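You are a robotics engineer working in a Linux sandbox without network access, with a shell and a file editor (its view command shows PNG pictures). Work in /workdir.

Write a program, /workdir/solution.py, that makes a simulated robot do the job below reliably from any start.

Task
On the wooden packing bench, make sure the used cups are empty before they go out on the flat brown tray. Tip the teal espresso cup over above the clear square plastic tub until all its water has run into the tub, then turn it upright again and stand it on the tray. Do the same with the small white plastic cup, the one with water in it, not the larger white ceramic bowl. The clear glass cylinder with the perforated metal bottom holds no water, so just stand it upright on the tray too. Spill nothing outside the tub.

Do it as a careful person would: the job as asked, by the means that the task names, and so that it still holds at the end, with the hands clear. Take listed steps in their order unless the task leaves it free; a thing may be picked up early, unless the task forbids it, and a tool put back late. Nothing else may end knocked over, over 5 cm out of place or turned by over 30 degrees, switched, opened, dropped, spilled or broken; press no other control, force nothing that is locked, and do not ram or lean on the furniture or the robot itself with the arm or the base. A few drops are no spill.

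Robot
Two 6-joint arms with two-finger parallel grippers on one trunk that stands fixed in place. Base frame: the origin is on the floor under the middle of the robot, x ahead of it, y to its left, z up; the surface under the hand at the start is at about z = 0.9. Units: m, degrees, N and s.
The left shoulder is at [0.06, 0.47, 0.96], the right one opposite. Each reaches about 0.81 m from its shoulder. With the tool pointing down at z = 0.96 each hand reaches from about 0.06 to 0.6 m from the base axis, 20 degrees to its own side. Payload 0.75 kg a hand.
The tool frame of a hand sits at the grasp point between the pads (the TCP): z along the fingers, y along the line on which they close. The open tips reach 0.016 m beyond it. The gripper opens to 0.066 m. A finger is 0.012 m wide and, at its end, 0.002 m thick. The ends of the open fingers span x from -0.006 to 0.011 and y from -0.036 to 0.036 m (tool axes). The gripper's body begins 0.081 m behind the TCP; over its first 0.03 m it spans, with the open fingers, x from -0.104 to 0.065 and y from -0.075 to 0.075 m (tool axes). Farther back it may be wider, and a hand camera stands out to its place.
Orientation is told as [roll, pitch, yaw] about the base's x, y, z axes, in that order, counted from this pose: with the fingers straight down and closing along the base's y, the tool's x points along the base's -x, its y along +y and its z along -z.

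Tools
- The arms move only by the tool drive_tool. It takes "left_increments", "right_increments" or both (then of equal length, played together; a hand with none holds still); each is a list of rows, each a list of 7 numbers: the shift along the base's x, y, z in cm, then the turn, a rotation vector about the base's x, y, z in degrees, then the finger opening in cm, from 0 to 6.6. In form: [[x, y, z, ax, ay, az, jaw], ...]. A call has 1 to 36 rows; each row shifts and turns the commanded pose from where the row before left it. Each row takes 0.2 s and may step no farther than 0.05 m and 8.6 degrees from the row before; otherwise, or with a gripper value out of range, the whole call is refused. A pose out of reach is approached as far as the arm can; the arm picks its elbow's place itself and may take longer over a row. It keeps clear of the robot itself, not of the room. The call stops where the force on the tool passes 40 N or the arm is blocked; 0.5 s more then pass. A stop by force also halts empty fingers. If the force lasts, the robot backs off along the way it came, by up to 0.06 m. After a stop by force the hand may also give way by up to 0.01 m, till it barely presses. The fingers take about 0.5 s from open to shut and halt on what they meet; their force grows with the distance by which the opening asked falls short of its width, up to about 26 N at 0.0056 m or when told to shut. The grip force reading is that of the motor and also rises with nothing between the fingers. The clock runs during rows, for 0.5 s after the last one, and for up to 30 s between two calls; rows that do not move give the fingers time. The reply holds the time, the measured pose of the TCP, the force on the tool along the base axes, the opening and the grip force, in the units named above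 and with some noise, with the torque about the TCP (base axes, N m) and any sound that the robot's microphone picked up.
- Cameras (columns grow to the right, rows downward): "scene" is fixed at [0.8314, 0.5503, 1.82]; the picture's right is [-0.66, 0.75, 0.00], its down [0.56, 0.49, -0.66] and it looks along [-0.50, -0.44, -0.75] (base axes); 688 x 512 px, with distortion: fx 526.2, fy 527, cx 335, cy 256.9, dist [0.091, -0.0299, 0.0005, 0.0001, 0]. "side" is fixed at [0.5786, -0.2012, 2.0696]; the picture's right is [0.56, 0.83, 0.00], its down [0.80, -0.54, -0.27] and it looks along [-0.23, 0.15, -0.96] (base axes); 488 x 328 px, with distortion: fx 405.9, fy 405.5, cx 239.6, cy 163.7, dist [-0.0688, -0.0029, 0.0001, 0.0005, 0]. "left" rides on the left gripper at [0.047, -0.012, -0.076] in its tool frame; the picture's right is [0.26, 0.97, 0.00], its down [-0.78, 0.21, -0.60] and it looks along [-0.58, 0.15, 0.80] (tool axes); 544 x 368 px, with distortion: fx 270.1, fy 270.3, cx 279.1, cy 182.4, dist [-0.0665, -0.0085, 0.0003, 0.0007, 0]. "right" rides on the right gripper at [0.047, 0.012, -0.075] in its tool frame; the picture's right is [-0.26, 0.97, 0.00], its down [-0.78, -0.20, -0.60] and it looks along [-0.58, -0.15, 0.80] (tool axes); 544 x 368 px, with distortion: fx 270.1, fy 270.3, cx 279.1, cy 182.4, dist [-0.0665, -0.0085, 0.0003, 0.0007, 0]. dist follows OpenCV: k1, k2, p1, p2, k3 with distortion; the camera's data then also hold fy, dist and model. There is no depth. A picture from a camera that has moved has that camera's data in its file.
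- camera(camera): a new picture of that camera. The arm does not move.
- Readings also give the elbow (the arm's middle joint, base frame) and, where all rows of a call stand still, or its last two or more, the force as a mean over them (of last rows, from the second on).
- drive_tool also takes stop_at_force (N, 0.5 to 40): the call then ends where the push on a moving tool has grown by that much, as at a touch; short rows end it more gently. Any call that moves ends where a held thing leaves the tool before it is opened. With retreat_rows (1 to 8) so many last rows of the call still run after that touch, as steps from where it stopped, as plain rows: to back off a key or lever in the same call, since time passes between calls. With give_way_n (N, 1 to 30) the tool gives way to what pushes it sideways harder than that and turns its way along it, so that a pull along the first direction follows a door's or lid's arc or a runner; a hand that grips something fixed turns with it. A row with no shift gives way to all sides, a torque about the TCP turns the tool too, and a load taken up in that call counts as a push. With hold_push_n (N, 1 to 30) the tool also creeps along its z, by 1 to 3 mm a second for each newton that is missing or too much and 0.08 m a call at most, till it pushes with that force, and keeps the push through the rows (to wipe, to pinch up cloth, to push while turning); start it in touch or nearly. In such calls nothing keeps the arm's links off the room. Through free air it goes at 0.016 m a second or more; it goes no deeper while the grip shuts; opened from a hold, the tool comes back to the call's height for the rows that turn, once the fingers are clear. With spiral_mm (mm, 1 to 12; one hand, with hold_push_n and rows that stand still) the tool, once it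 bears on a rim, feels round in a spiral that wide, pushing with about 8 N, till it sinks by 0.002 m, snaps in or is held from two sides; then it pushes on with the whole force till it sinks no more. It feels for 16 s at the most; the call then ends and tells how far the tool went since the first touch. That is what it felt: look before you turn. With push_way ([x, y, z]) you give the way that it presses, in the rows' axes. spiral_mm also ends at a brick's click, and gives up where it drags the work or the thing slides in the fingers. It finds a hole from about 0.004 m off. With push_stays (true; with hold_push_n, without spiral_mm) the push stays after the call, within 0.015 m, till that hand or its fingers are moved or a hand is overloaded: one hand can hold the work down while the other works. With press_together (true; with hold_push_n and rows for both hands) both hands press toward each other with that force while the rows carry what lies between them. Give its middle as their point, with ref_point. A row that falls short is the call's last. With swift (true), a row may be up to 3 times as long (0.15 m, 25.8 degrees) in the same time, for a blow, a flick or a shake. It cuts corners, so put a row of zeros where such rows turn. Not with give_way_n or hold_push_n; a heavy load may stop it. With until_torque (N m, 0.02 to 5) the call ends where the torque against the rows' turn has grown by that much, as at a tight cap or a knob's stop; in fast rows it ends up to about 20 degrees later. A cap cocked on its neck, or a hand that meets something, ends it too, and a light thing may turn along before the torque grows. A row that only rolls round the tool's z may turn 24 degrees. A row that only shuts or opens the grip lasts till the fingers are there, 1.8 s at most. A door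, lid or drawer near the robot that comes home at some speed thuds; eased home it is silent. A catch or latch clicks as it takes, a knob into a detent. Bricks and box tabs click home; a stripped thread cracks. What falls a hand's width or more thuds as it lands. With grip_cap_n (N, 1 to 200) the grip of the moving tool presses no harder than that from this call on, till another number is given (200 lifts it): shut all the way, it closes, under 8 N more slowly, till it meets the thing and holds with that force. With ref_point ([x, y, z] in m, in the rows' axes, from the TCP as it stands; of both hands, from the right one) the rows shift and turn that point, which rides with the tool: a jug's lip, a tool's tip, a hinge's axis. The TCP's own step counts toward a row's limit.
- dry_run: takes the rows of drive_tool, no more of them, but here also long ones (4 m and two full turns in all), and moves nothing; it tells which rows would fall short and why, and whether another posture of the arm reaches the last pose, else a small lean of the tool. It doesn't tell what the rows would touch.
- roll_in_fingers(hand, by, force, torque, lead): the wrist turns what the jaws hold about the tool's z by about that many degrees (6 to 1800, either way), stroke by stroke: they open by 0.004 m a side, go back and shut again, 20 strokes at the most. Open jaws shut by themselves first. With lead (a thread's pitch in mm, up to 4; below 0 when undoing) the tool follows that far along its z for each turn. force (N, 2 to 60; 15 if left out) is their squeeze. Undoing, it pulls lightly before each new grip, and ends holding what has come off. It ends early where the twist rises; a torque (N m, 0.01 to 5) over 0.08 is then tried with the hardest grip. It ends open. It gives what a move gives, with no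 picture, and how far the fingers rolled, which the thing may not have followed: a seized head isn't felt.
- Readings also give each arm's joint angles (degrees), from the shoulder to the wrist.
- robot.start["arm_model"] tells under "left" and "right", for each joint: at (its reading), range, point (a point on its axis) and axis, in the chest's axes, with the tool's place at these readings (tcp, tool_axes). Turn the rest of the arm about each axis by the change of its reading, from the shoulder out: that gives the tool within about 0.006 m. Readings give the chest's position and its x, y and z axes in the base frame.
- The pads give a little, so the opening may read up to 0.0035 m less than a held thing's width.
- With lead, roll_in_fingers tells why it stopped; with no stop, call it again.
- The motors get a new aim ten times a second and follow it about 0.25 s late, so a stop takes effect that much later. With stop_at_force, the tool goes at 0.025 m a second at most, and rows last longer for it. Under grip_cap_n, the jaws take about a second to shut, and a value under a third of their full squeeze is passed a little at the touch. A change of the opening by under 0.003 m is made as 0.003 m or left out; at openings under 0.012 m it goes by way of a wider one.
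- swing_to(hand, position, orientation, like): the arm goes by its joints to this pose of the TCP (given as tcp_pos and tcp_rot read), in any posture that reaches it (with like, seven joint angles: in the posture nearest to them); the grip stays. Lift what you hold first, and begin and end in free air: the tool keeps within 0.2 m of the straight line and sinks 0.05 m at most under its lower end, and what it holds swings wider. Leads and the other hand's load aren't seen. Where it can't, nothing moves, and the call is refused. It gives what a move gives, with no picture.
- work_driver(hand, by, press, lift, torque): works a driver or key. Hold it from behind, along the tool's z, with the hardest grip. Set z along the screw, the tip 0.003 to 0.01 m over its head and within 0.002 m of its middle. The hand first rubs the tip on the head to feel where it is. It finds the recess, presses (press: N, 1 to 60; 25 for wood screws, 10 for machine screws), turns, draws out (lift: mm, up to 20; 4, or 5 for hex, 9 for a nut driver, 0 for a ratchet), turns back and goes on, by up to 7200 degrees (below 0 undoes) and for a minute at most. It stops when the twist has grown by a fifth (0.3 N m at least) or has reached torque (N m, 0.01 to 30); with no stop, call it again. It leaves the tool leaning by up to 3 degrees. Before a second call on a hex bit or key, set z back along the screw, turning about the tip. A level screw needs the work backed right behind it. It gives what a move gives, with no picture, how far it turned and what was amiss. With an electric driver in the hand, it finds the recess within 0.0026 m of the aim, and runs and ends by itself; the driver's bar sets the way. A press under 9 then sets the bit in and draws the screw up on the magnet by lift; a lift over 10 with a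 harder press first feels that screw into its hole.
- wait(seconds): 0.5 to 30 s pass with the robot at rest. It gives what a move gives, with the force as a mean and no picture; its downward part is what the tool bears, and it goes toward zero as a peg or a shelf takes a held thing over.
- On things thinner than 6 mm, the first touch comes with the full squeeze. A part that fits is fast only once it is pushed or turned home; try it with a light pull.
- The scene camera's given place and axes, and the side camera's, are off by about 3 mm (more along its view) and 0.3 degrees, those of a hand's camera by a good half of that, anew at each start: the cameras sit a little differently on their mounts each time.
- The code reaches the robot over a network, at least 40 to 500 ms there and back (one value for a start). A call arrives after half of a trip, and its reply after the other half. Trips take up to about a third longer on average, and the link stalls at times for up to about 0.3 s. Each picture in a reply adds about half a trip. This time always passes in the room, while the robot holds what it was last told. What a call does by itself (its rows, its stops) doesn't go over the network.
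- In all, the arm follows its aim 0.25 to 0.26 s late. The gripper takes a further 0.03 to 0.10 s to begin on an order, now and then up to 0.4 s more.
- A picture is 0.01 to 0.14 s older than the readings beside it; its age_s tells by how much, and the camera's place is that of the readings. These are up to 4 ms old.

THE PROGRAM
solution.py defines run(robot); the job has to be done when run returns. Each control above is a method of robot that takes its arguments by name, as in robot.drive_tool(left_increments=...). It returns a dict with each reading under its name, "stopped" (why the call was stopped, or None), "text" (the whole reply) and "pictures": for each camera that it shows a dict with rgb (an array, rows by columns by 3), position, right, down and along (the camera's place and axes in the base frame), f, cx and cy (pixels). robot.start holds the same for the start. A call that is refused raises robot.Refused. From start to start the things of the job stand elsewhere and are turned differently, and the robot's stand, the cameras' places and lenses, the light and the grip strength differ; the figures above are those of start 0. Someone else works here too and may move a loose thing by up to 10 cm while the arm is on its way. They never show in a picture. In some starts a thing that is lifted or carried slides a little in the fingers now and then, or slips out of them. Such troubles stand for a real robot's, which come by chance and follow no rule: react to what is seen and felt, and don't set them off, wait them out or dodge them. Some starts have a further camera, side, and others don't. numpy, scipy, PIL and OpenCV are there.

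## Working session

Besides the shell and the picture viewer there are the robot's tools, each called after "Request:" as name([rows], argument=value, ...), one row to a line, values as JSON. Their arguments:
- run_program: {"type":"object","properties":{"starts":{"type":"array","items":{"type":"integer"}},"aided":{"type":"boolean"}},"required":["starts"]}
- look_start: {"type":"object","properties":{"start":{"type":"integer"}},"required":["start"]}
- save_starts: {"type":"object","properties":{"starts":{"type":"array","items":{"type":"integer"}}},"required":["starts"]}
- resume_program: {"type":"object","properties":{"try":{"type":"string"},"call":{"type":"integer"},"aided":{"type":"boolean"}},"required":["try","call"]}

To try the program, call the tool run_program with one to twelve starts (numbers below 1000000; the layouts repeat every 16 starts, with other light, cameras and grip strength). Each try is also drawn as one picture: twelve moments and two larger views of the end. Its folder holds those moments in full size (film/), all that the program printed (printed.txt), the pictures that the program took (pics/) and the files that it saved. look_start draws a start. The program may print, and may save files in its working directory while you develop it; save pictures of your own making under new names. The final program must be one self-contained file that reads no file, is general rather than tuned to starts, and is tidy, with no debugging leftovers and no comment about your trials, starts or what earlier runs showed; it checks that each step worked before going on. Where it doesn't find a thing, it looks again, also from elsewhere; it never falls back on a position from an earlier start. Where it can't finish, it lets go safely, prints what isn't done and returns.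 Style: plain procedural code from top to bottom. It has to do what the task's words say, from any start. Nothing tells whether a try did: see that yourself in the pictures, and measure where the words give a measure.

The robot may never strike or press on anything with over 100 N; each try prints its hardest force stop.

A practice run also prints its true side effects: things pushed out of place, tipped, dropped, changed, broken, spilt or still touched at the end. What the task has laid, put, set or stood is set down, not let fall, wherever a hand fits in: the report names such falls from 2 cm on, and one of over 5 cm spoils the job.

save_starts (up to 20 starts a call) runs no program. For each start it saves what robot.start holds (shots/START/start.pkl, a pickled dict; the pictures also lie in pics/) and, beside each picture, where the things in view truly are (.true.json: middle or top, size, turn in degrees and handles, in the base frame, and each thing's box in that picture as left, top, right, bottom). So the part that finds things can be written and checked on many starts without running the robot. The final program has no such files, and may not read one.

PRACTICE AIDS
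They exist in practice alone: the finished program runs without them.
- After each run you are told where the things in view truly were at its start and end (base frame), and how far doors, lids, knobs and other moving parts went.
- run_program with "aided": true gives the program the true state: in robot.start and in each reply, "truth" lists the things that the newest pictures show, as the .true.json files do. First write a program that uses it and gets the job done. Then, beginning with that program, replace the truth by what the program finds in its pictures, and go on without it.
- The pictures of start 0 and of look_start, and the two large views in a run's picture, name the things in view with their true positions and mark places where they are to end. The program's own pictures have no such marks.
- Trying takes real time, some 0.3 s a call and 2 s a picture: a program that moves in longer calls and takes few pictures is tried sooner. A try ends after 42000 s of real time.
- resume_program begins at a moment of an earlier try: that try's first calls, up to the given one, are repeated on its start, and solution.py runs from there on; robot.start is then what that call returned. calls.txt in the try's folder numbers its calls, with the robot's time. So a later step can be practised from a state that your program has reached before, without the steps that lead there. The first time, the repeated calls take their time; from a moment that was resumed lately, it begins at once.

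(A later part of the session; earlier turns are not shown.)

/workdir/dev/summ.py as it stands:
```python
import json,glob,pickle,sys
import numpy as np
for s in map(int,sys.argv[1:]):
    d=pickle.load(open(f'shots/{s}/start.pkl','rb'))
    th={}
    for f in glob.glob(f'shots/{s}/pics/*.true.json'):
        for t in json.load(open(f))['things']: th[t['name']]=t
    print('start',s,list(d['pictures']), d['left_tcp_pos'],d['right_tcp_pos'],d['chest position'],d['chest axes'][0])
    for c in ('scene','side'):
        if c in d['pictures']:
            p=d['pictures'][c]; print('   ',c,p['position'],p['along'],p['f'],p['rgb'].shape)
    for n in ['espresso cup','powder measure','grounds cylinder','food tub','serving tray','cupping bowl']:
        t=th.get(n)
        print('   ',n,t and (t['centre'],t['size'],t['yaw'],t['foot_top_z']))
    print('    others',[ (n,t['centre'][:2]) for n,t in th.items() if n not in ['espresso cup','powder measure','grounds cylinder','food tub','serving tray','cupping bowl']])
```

View /workdir/dev/m1.png

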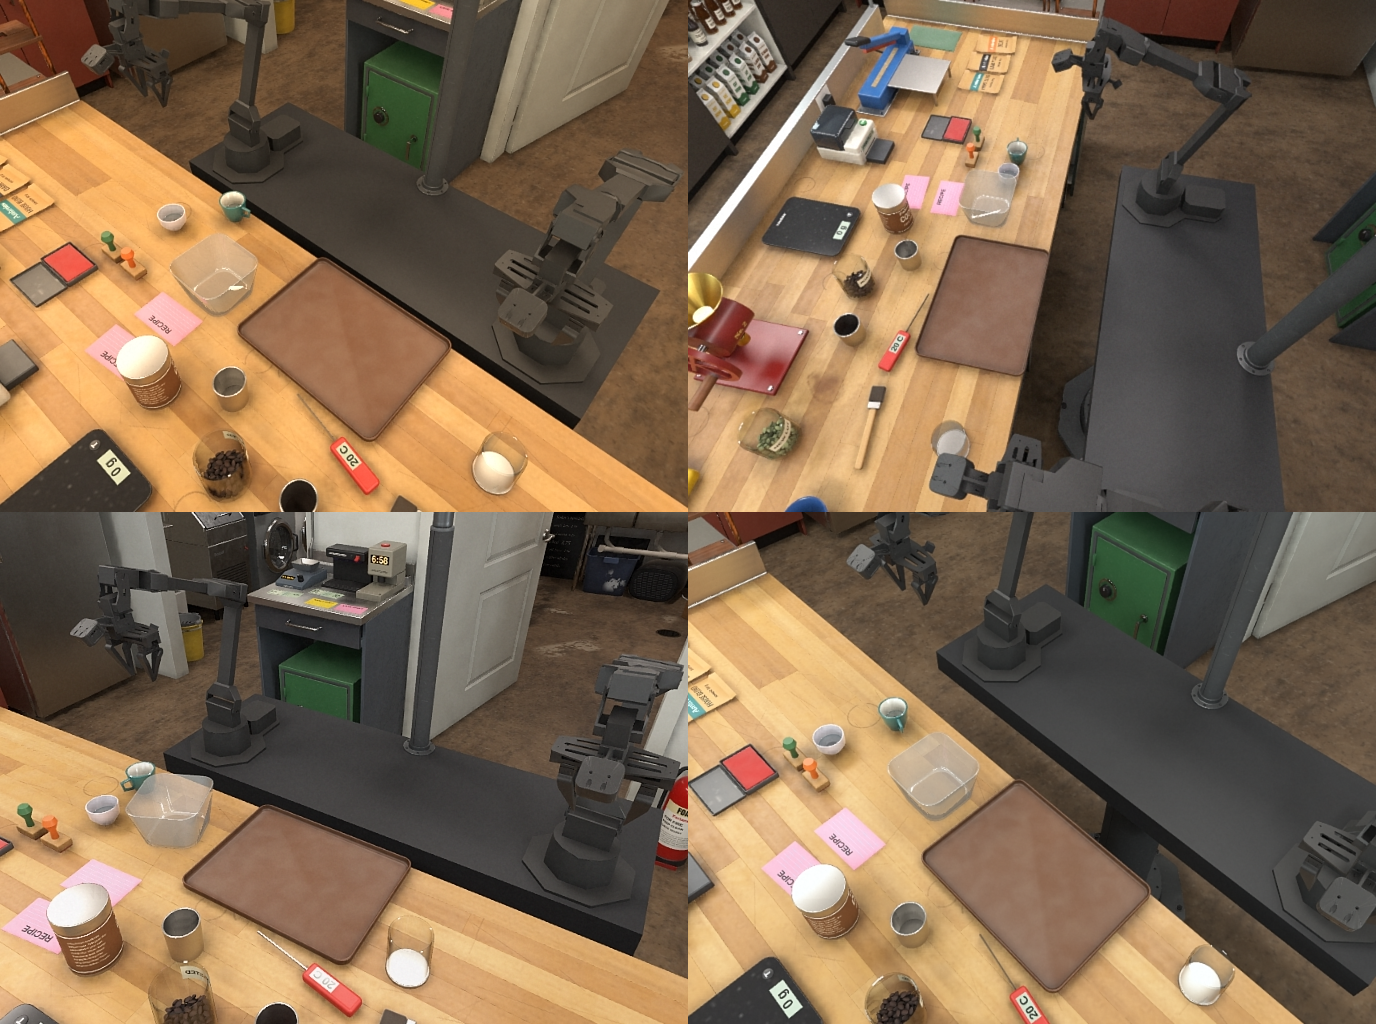

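View /workdir/dev/m2.png

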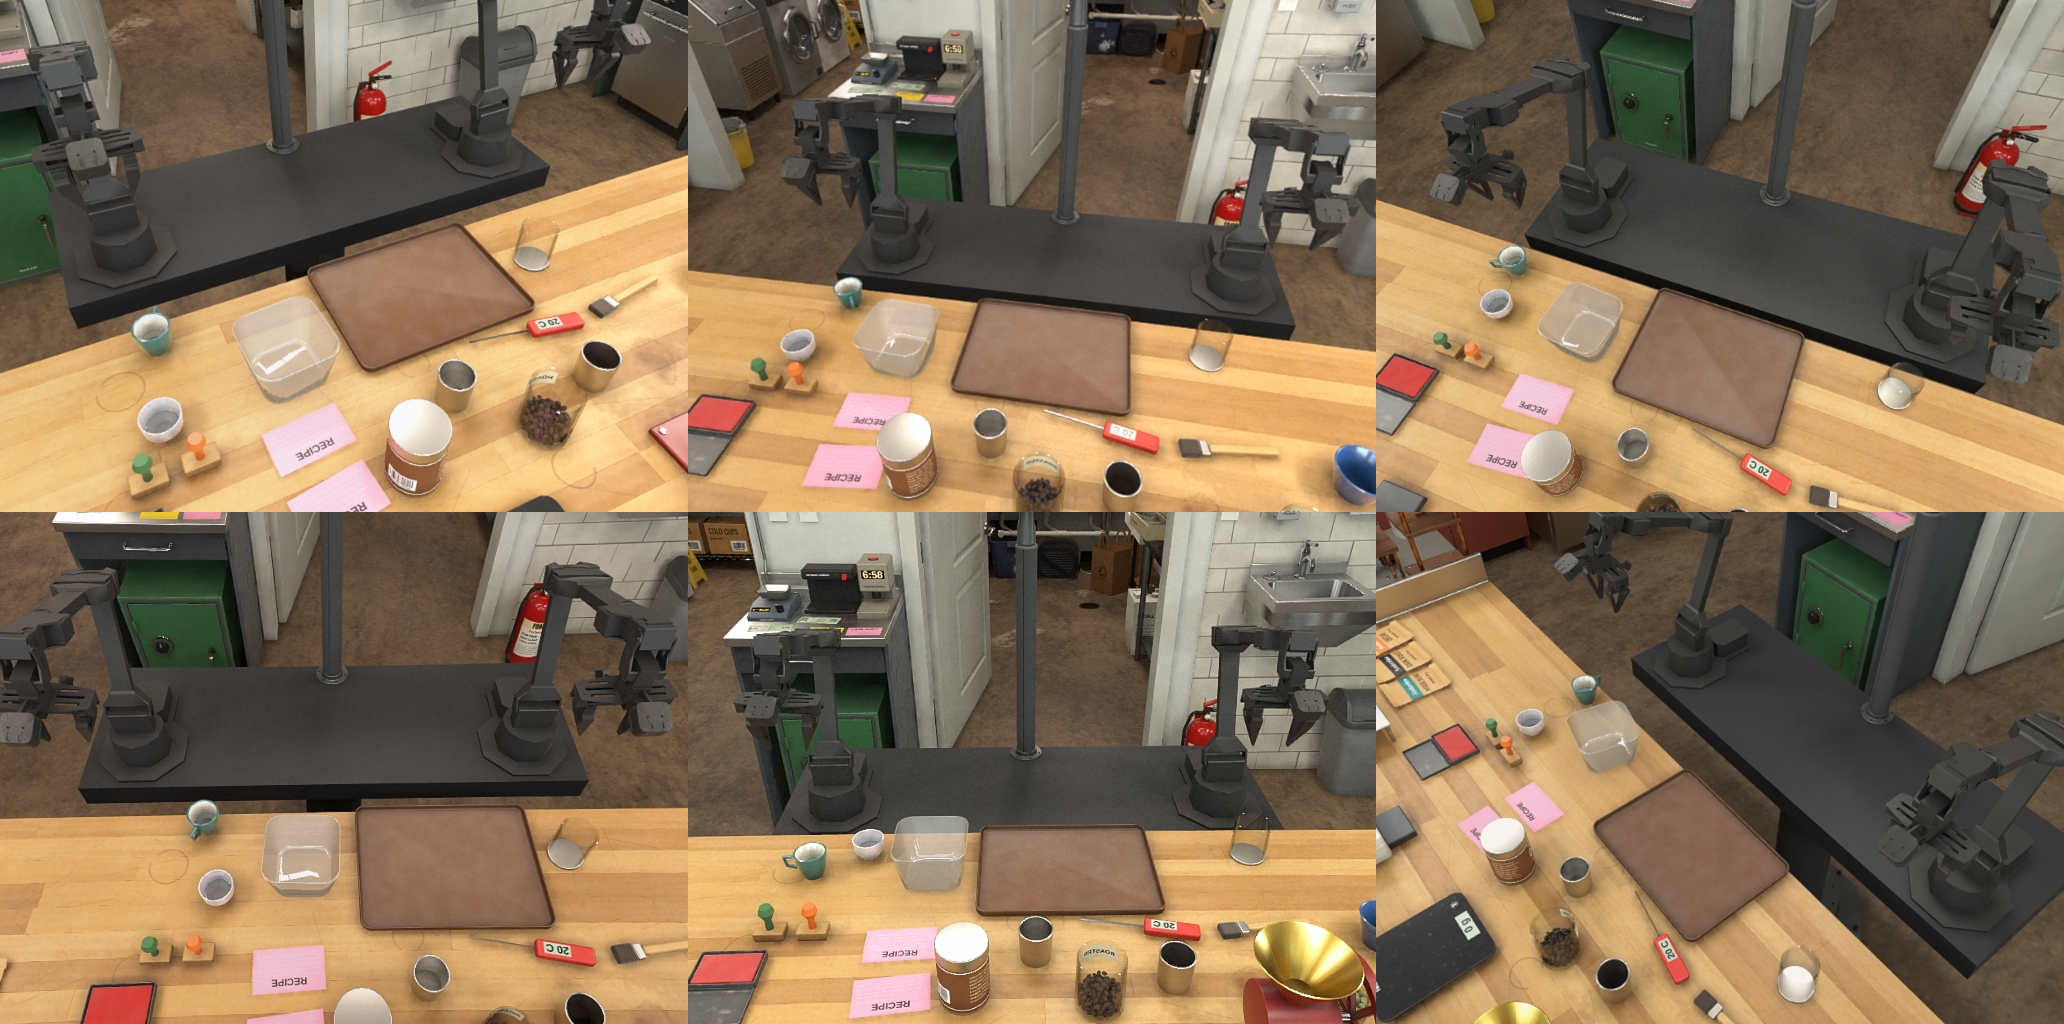

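View /workdir/dev/m3.png

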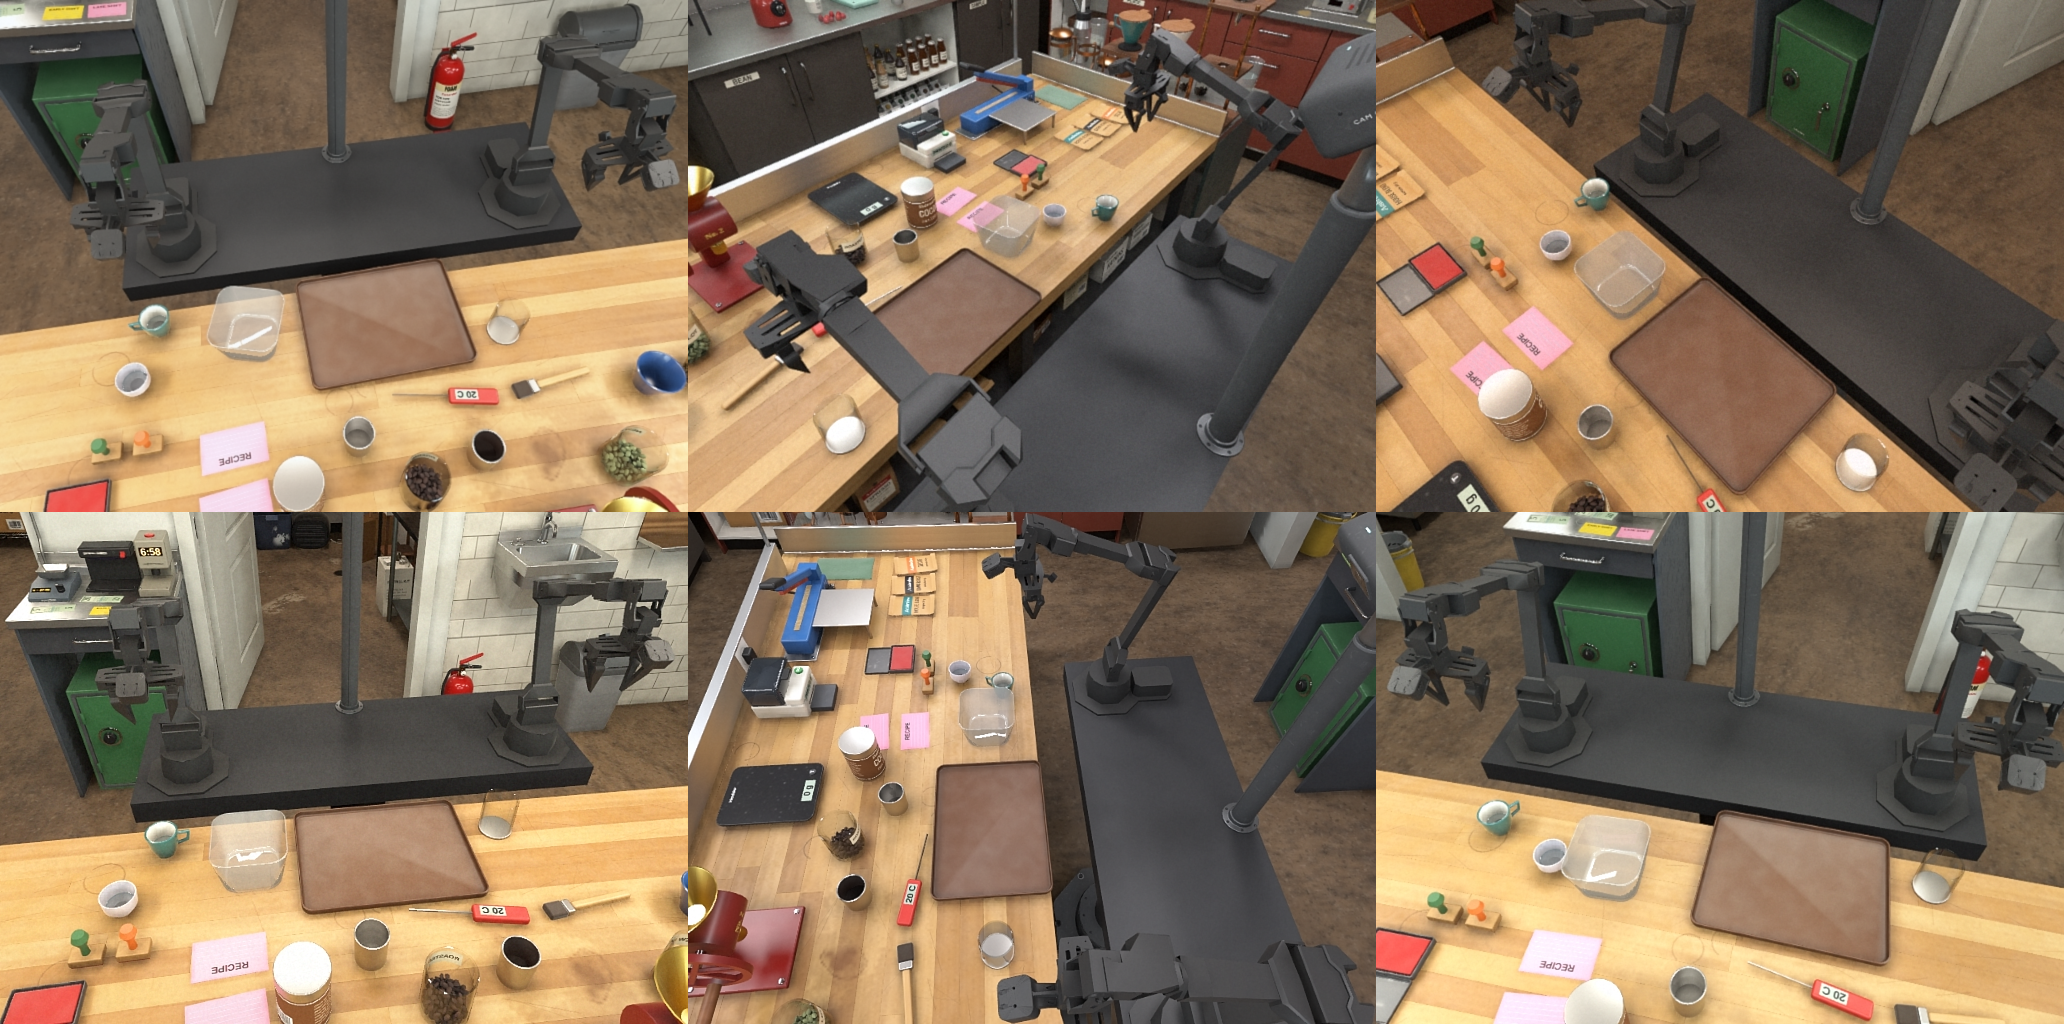

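Request:
save_starts(starts=[16,17,18,19,20,21,22,23,24,25,26,27,28,29,30,31,32,33,34,35])

```text
shots/16: start.pkl, pics/000_scene.true.json, pics/000_right.true.json, pics/000_left.true.json, pics/000_side.true.json
shots/17: start.pkl, pics/000_scene.true.json, pics/000_right.true.json, pics/000_left.true.json, pics/000_side.true.json
shots/18: start.pkl, pics/000_scene.true.json, pics/000_right.true.json, pics/000_left.true.json, pics/000_side.true.json
shots/19: start.pkl, pics/000_scene.true.json, pics/000_right.true.json, pics/000_left.true.json, pics/000_side.true.json
shots/20: start.pkl, pics/000_scene.true.json, pics/000_right.true.json, pics/000_left.true.json, pics/000_side.true.json
shots/21: start.pkl, pics/000_scene.true.json, pics/000_right.true.json, pics/000_left.true.json, pics/000_side.true.json
shots/22: start.pkl, pics/000_scene.true.json, pics/000_right.true.json, pics/000_left.true.json, pics/000_side.true.json
shots/23: start.pkl, pics/000_scene.true.json, pics/000_right.true.json, pics/000_left.true.json, pics/000_side.true.json
shots/24: start.pkl, pics/000_scene.true.json, pics/000_right.true.json, pics/000_left.true.json, pics/000_side.true.json
shots/25: start.pkl, pics/000_scene.true.json, pics/000_right.true.json, pics/000_left.true.json, pics/000_side.true.json
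shots/26: start.pkl, pics/000_scene.true.json, pics/000_right.true.json, pics/000_left.true.json, pics/000_side.true.json
shots/27: start.pkl, pics/000_scene.true.json, pics/000_right.true.json, pics/000_left.true.json, pics/000_side.true.json
shots/28: start.pkl, pics/000_scene.true.json, pics/000_right.true.json, pics/000_left.true.json, pics/000_side.true.json
shots/29: start.pkl, pics/000_scene.true.json, pics/000_right.true.json, pics/000_left.true.json, pics/000_side.true.json
shots/30: start.pkl, pics/000_scene.true.json, pics/000_right.true.json, pics/000_left.true.json, pics/000_side.true.json
shots/31: start.pkl, pics/000_scene.true.json, pics/000_right.true.json, pics/000_left.true.json, pics/000_side.true.json
shots/32: start.pkl, pics/000_scene.true.json, pics/000_right.true.json, pics/000_left.true.json, pics/000_side.true.json
shots/33: start.pkl, pics/000_scene.true.json, pics/000_right.true.json, pics/000_left.true.json, pics/000_side.true.json
shots/34: start.pkl, pics/000_scene.true.json, pics/000_right.true.json, pics/000_left.true.json, pics/000_side.true.json
shots/35: start.pkl, pics/000_scene.true.json, pics/000_right.true.json, pics/000_left.true.json, pics/000_side.true.json
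```

```bash
cd /workdir; cat > dev/crops.py <<'E'
import json,sys,cv2,numpy as np
name=sys.argv[1]; cams=sys.argv[2].split(','); starts=list(map(int,sys.argv[3:]))
tiles=[]
for s in starts:
  for cam in cams:
    try: th=json.load(open(f'shots/{s}/pics/000_{cam}.true.json'))['things']
    except: continue
    im=cv2.imread(f'shots/{s}/pics/000_{cam}.png')
    for t in th:
        if t['name']==name and 'box' in t:
            l,tp,r,b=t['box']; c=((l+r)/2,(tp+b)/2); h=max(r-l,b-tp)*0.7
            k=150/h
            M=np.array([[k,0,150-k*c[0]],[0,k,150-k*c[1]]])
            w=cv2.warpAffine(im,M,(300,300),flags=cv2.INTER_CUBIC)
            cv2.putText(w,f'{s}{cam}',(2,14),0,.5,(0,0,0),1)
            tiles.append(w)
while len(tiles)%6: tiles.append(tiles[0]*0)
cv2.imwrite('dev/c.png',np.vstack([np.hstack(tiles[i:i+6]) for i in range(0,len(tiles),6)]))
E
python3 dev/crops.py "espresso cup" scene $(seq 0 17); cp dev/c.png dev/c1.png;python3 dev/crops.py "powder measure" scene $(seq 0 17); cp dev/c.png dev/c2.png; python3 dev/crops.py "grounds cylinder" scene $(seq 0 17); cp dev/c.png dev/c3.png; python3 dev/crops.py "food tub" scene $(seq 0 17); cp dev/c.png dev/c4.png
```

```text
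(no output)
```

View /workdir/dev/c1.png

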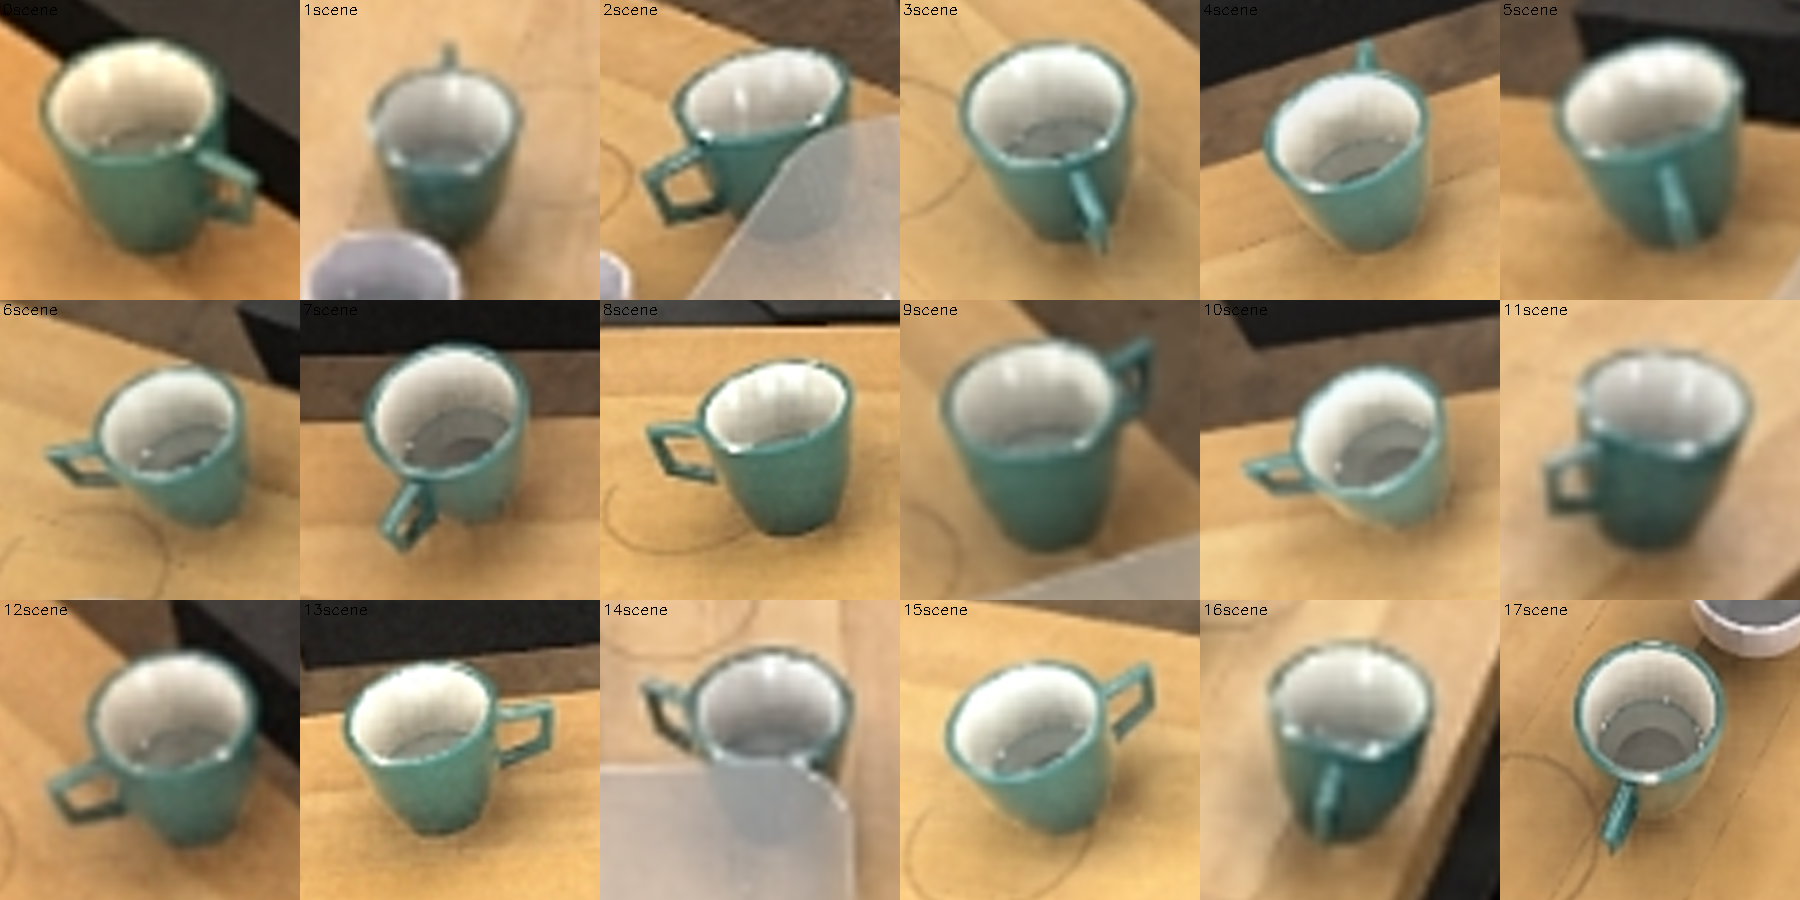

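View /workdir/dev/c2.png

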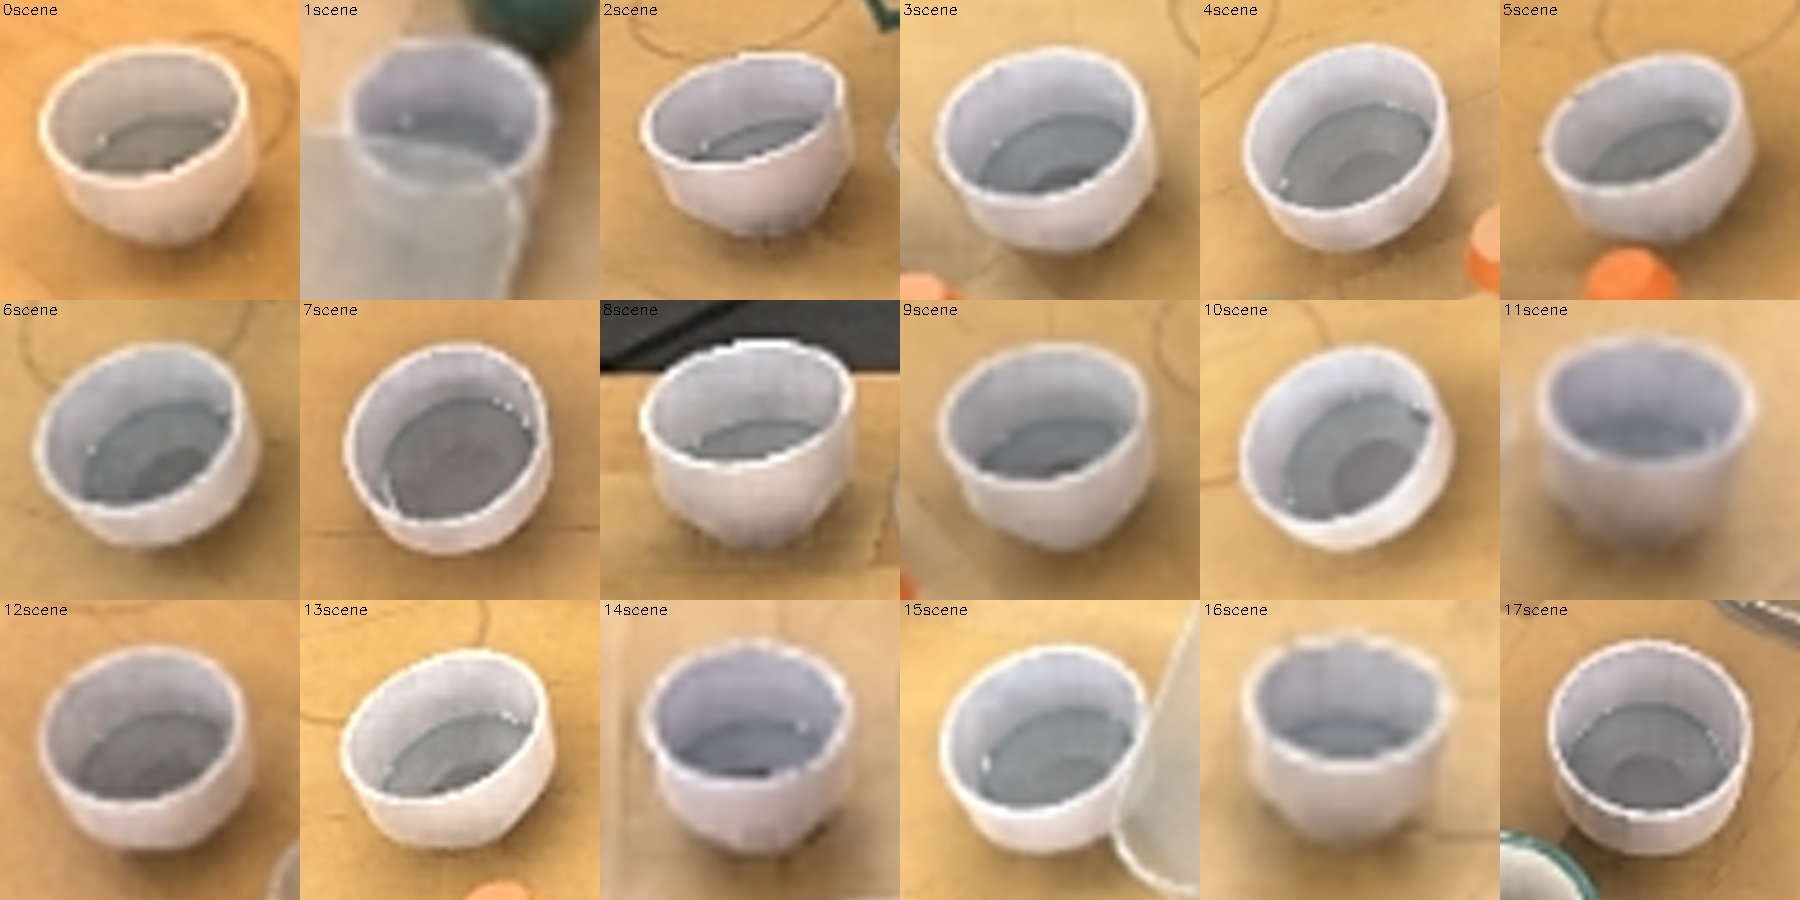

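View /workdir/dev/c3.png

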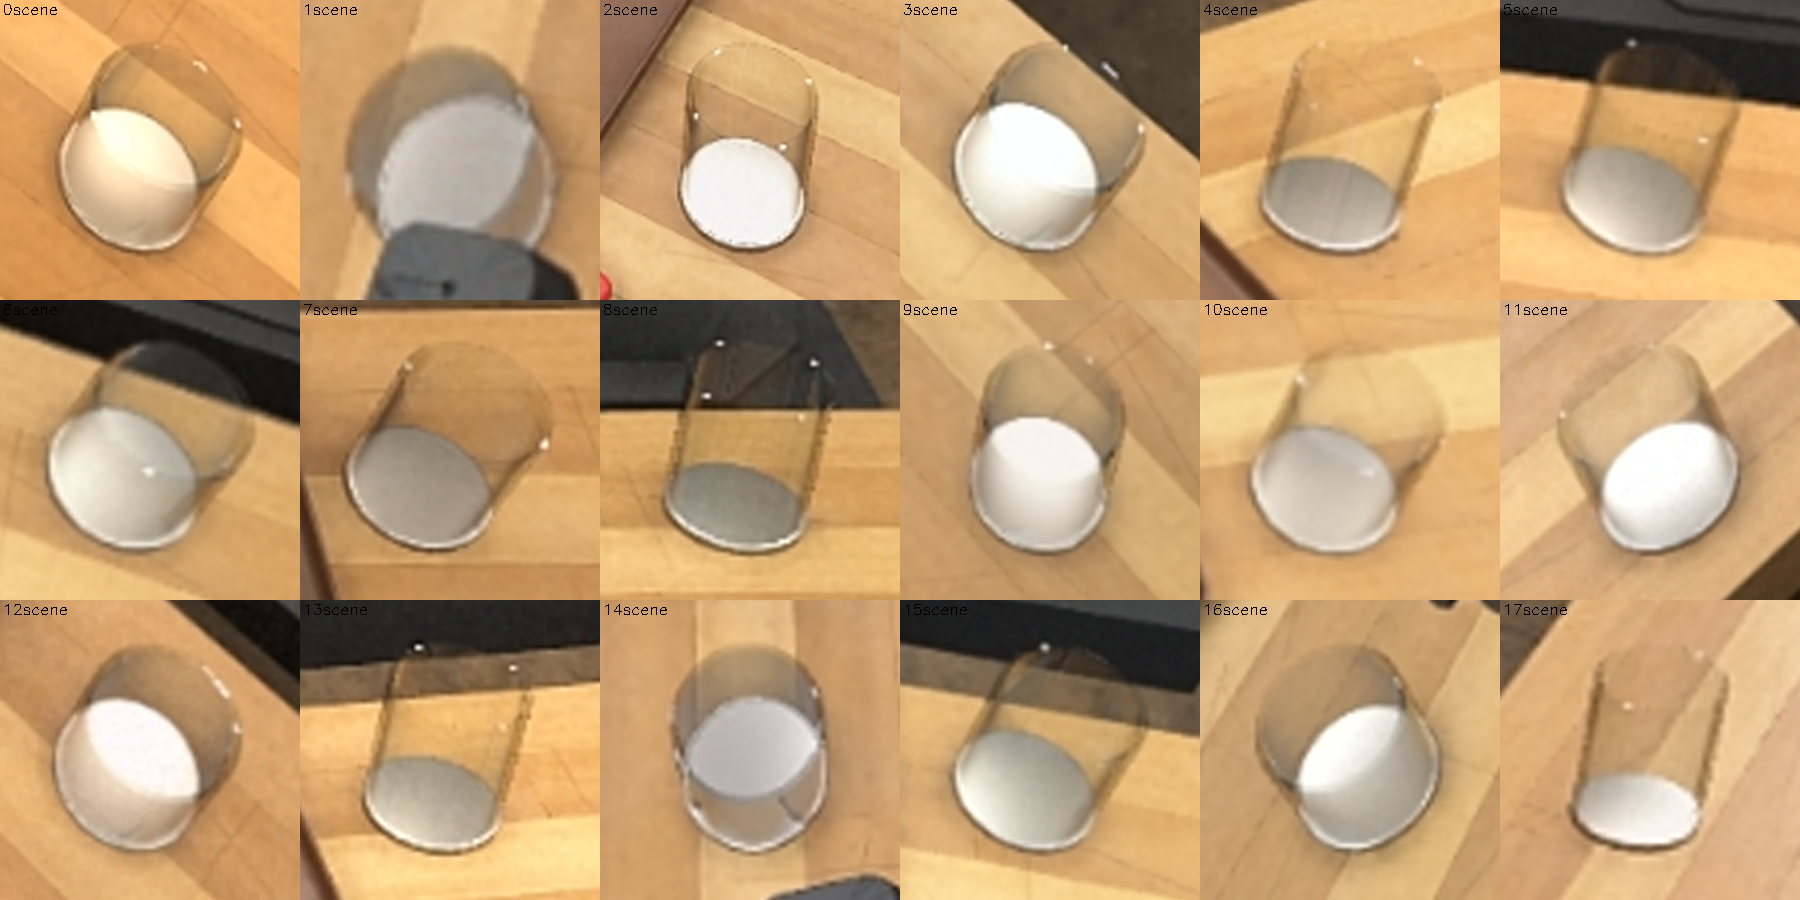

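View /workdir/dev/c4.png

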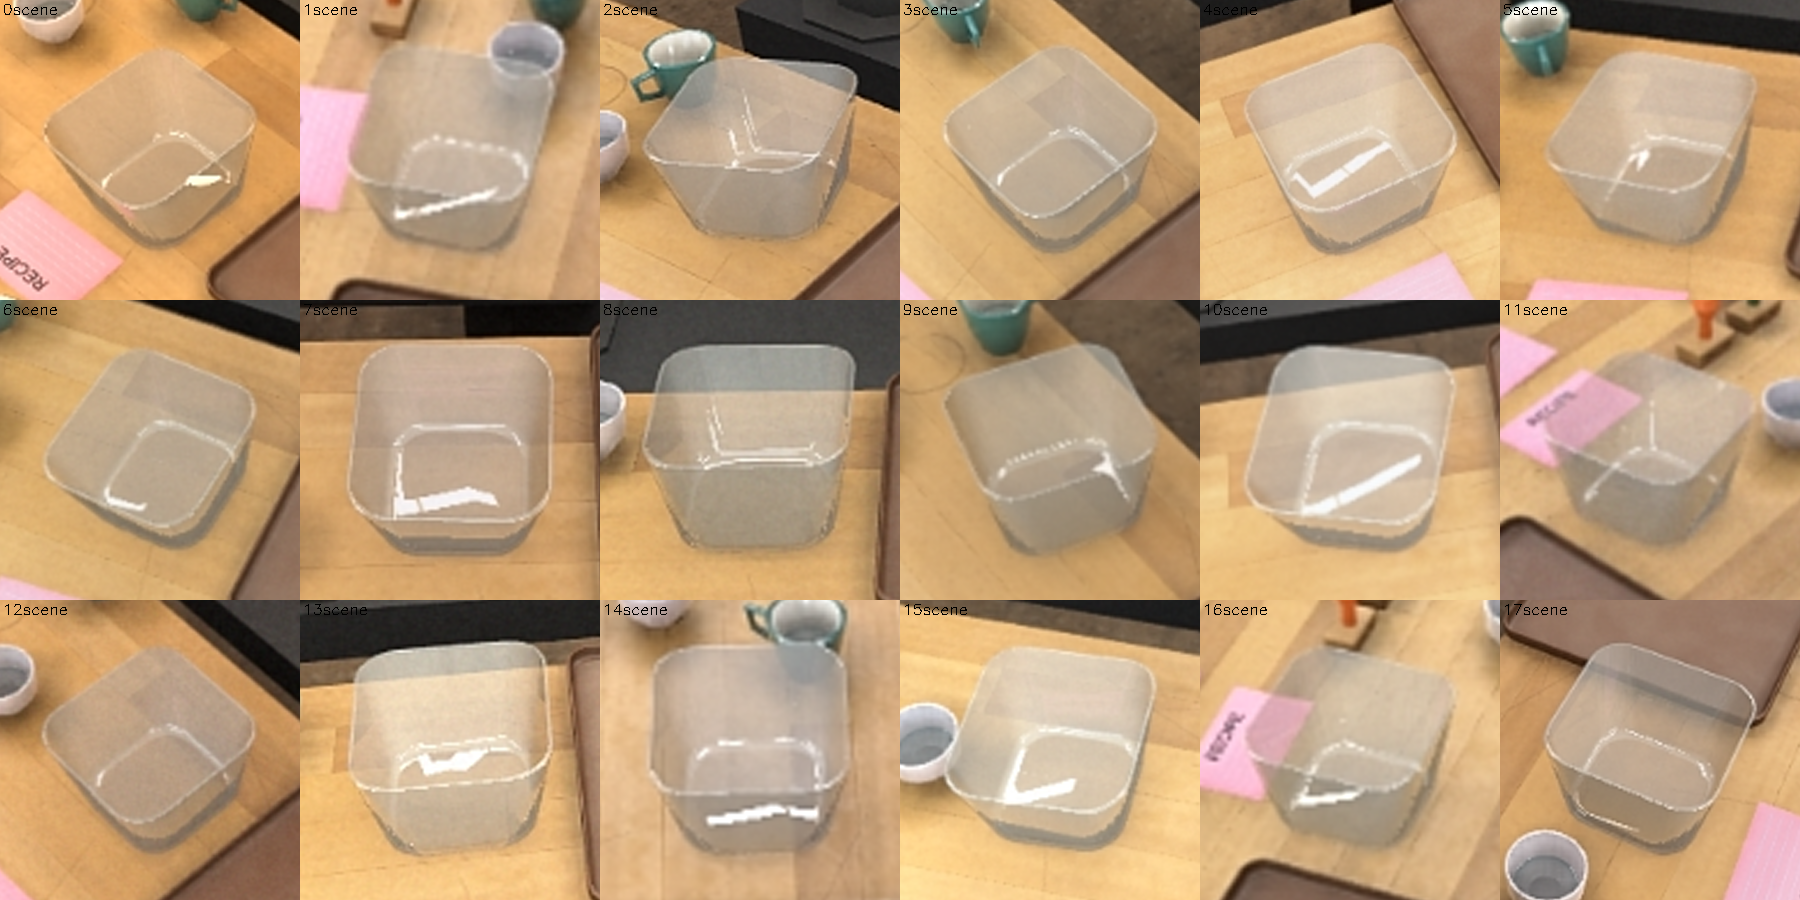

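```bash
cd /workdir; python3 dev/summ.py 16 17 18 32 33 34 | grep -v others
```

```text
start 16 ['scene', 'right', 'left', 'side'] [0.3002, 0.4698, 1.1579] [0.3003, -0.4702, 1.1589] [0.0, 0.0001, 0.9599] [1.0, 0.0, 0.0]
    scene [0.0474 0.7335 1.8392] [ 0.2258 -0.6097 -0.7598] 445.0 (512, 688, 3)
    side [ 0.254  -0.1816  2.1197] [ 0.0628  0.1705 -0.9834] 298.1 (328, 488, 3)
    espresso cup ([0.282, -0.254, 0.928], [0.088, 0.061, 0.056], 96.0, [0.9, 0.956])
    powder measure ([0.402, -0.35, 0.923], [0.064, 0.064, 0.045], -29.0, [0.9, 0.945])
    grounds cylinder ([0.41, 0.53, 0.942], [0.07, 0.07, 0.085], 100.0, [0.9, 0.985])
    food tub ([0.463, -0.11, 0.947], [0.145, 0.145, 0.095], 90.0, [0.9, 0.995])
    serving tray ([0.38, 0.17, 0.908], [0.36, 0.27, 0.016], 90.0, [0.9, 0.916])
    cupping bowl ([0.58, 0.71, 0.931], [0.088, 0.084, 0.061], -90.0, [0.9, 0.961])
start 17 ['scene', 'right', 'left', 'side'] [0.3004, 0.47, 1.1584] [0.3007, -0.4694, 1.1583] [0.0, -0.0001, 0.9597] [1.0, 0.0, 0.0]
    scene [ 0.7181 -0.833   1.6896] [-0.3397  0.64   -0.6892] 479.9 (512, 688, 3)
    side [0.4448 0.061  2.1476] [-0.0259 -0.1203 -0.9924] 296.9 (328, 488, 3)
    espresso cup ([0.513, -0.496, 0.928], [0.088, 0.061, 0.056], -80.0, [0.9, 0.956])
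    powder measure ([0.518, -0.396, 0.923], [0.064, 0.064, 0.045], 5.0, [0.9, 0.945])
    grounds cylinder ([0.46, 0.374, 0.942], [0.07, 0.07, 0.085], 91.0, [0.9, 0.985])
    food tub ([0.546, -0.265, 0.947], [0.145, 0.145, 0.095], 90.0, [0.9, 0.995])
    serving tray ([0.48, 0.02, 0.908], [0.36, 0.27, 0.016], 90.0, [0.9, 0.916])
    cupping bowl None
start 18 ['scene', 'right', 'left', 'side'] [0.3002, 0.4697, 1.1576] [0.3004, -0.4704, 1.1586] [0.0001, -0.0001, 0.9599] [1.0, 0.0, 0.0]
    scene [ 0.714  -0.6641  1.7847] [-0.3577  0.4837 -0.7988] 552.9 (512, 688, 3)
    side [ 0.1348 -0.0715  2.1069] [ 0.2336 -0.03   -0.9719] 415.9 (328, 488, 3)
    espresso cup ([0.391, -0.442, 0.928], [0.088, 0.061, 0.056], -6.0, [0.9, 0.956])
    powder measure ([0.5, -0.427, 0.923], [0.064, 0.064, 0.045], -168.0, [0.9, 0.945])
    grounds cylinder ([0.511, 0.283, 0.942], [0.07, 0.07, 0.085], 1.0, [0.9, 0.985])
    food tub ([0.449, -0.272, 0.947], [0.145, 0.145, 0.095], -67.0, [0.9, 0.995])
    serving tray ([0.43, 0.02, 0.908], [0.36, 0.27, 0.016], 90.0, [0.9, 0.916])
    cupping bowl ([0.63, 0.665, 0.931], [0.088, 0.084, 0.061], -90.0, [0.9, 0.961])
start 32 ['scene', 'right', 'left', 'side'] [0.3002, 0.4699, 1.158] [0.3003, -0.4705, 1.1589] [-0.0001, -0.0001, 0.96] [1.0, 0.0, 0.0]
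    scene [ 1.0063 -0.2619  1.7653] [-0.6818  0.2322 -0.6937] 531.6 (512, 688, 3)
    side [-0.0923 -0.0606  2.0672] [ 0.3757  0.0469 -0.9255] 385.4 (328, 488, 3)
    espresso cup ([0.282, -0.254, 0.928], [0.088, 0.061, 0.056], 96.0, [0.9, 0.956])
    powder measure ([0.402, -0.35, 0.923], [0.064, 0.064, 0.045], -29.0, [0.9, 0.945])
    grounds cylinder ([0.41, 0.53, 0.942], [0.07, 0.07, 0.085], 100.0, [0.9, 0.985])
    food tub ([0.463, -0.11, 0.947], [0.145, 0.145, 0.095], 90.0, [0.9, 0.995])
    serving tray ([0.38, 0.17, 0.908], [0.36, 0.27, 0.016], 90.0, [0.9, 0.916])
    cupping bowl ([0.58, 0.71, 0.931], [0.088, 0.084, 0.061], -90.0, [0.9, 0.961])
start 33 ['scene', 'right', 'left', 'side'] [0.3004, 0.4703, 1.1582] [0.3003, -0.4695, 1.1581] [-0.0, 0.0001, 0.96] [1.0, 0.0, 0.0]
    scene [ 0.3804 -0.6174  1.9671] [ 0.0499  0.4819 -0.8748] 436.0 (512, 688, 3)
    side [0.6959 0.0906 2.1078] [-0.2921 -0.1112 -0.9499] 361.3 (328, 488, 3)
    espresso cup ([0.513, -0.496, 0.928], [0.088, 0.061, 0.056], -80.0, [0.9, 0.956])
    powder measure ([0.518, -0.396, 0.923], [0.064, 0.064, 0.045], 5.0, [0.9, 0.945])
    grounds cylinder ([0.46, 0.374, 0.942], [0.07, 0.07, 0.085], 91.0, [0.9, 0.985])
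    food tub ([0.546, -0.265, 0.947], [0.145, 0.145, 0.095], 90.0, [0.9, 0.995])
    serving tray ([0.48, 0.02, 0.908], [0.36, 0.27, 0.016], 90.0, [0.9, 0.916])
    cupping bowl None
start 34 ['scene', 'right', 'left', 'side'] [0.3003, 0.4697, 1.1578] [0.3002, -0.4702, 1.1584] [-0.0001, -0.0, 0.9599] [1.0, 0.0, 0.0]
    scene [1.4597 0.3275 1.8219] [-0.8206 -0.2353 -0.5208] 681.0 (512, 688, 3)
    side [ 0.522  -0.1889  2.1014] [-0.1314  0.0711 -0.9888] 415.9 (328, 488, 3)
    espresso cup ([0.391, -0.442, 0.928], [0.088, 0.061, 0.056], -6.0, [0.9, 0.956])
    powder measure ([0.5, -0.427, 0.923], [0.064, 0.064, 0.045], -168.0, [0.9, 0.945])
    grounds cylinder ([0.511, 0.283, 0.942], [0.07, 0.07, 0.085], 1.0, [0.9, 0.985])
    food tub ([0.449, -0.272, 0.947], [0.145, 0.145, 0.095], -67.0, [0.9, 0.995])
    serving tray ([0.43, 0.02, 0.908], [0.36, 0.27, 0.016], 90.0, [0.9, 0.916])
    cupping bowl ([0.63, 0.665, 0.931], [0.088, 0.084, 0.061], -90.0, [0.9, 0.961])
```

```bash
cd /workdir; cat > solution.py <<'E'
import numpy as np, time, pickle
def run(robot):
    def show(tag,r):
        print(tag,r['time_s'],r['right_tcp_pos'],r['right_tcp_rot'],r['right_contact_force'],r['right_finger_gap'],r['right_gripper_force'],r['right_joint angles'],r['stopped'],list(r.get('pictures',{})))
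    print([k for k in robot.start]); print(dir(robot))
    r=robot.drive_tool(right_increments=[[1,0,0,0,0,0,6.6]]*10); show('x+10',r); print(r['text'])
    r=robot.drive_tool(right_increments=[[0,0,0,0,0,0,6.6]]*2); show('still',r)
    r=robot.drive_tool(right_increments=[[0,0,0,0,0,0,6.6]]*2); show('still',r)
    r=robot.drive_tool(right_increments=[[0,0,0,0,0,0,3]]*2); show('still',r)
    for i in range(5):
        r=robot.drive_tool(right_increments=[[0,0.1,0,0,0,0,3]]); show('y+1mm',r)
    for i in range(5):
        r=robot.drive_tool(right_increments=[[0,0,0.2,0,0,0,3]]); show('z+2mm',r)
    for i in range(5):
        r=robot.drive_tool(right_increments=[[0,0,-0.2,0,0,0,3]]); show('z-2mm',r)
    r=robot.drive_tool(right_increments=[[1.5,0,-1,0,0,0,3]]*10); show('x+15 z-10',r)
    r=robot.wait(seconds=2); show('wait',r)
    r=robot.drive_tool(right_increments=[[-1.5,2,1,0,-6,0,3]]*10); show('pitch',r)
    r=robot.camera(camera='scene'); show('cam',r); print(r['text'])
    r=robot.dry_run(right_increments=[[0,50,0,0,0,0,3]]); print(r)
    r=robot.drive_tool(right_increments=[[0,0,0,0,0,6,3]]*10); show('yaw',r)
    r=robot.camera(camera='scene'); show('cam',r)
    r=robot.camera(camera='right'); show('cam',r)
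    r=robot.camera(camera='left'); show('cam',r)
E
```

```text
(no output)
```

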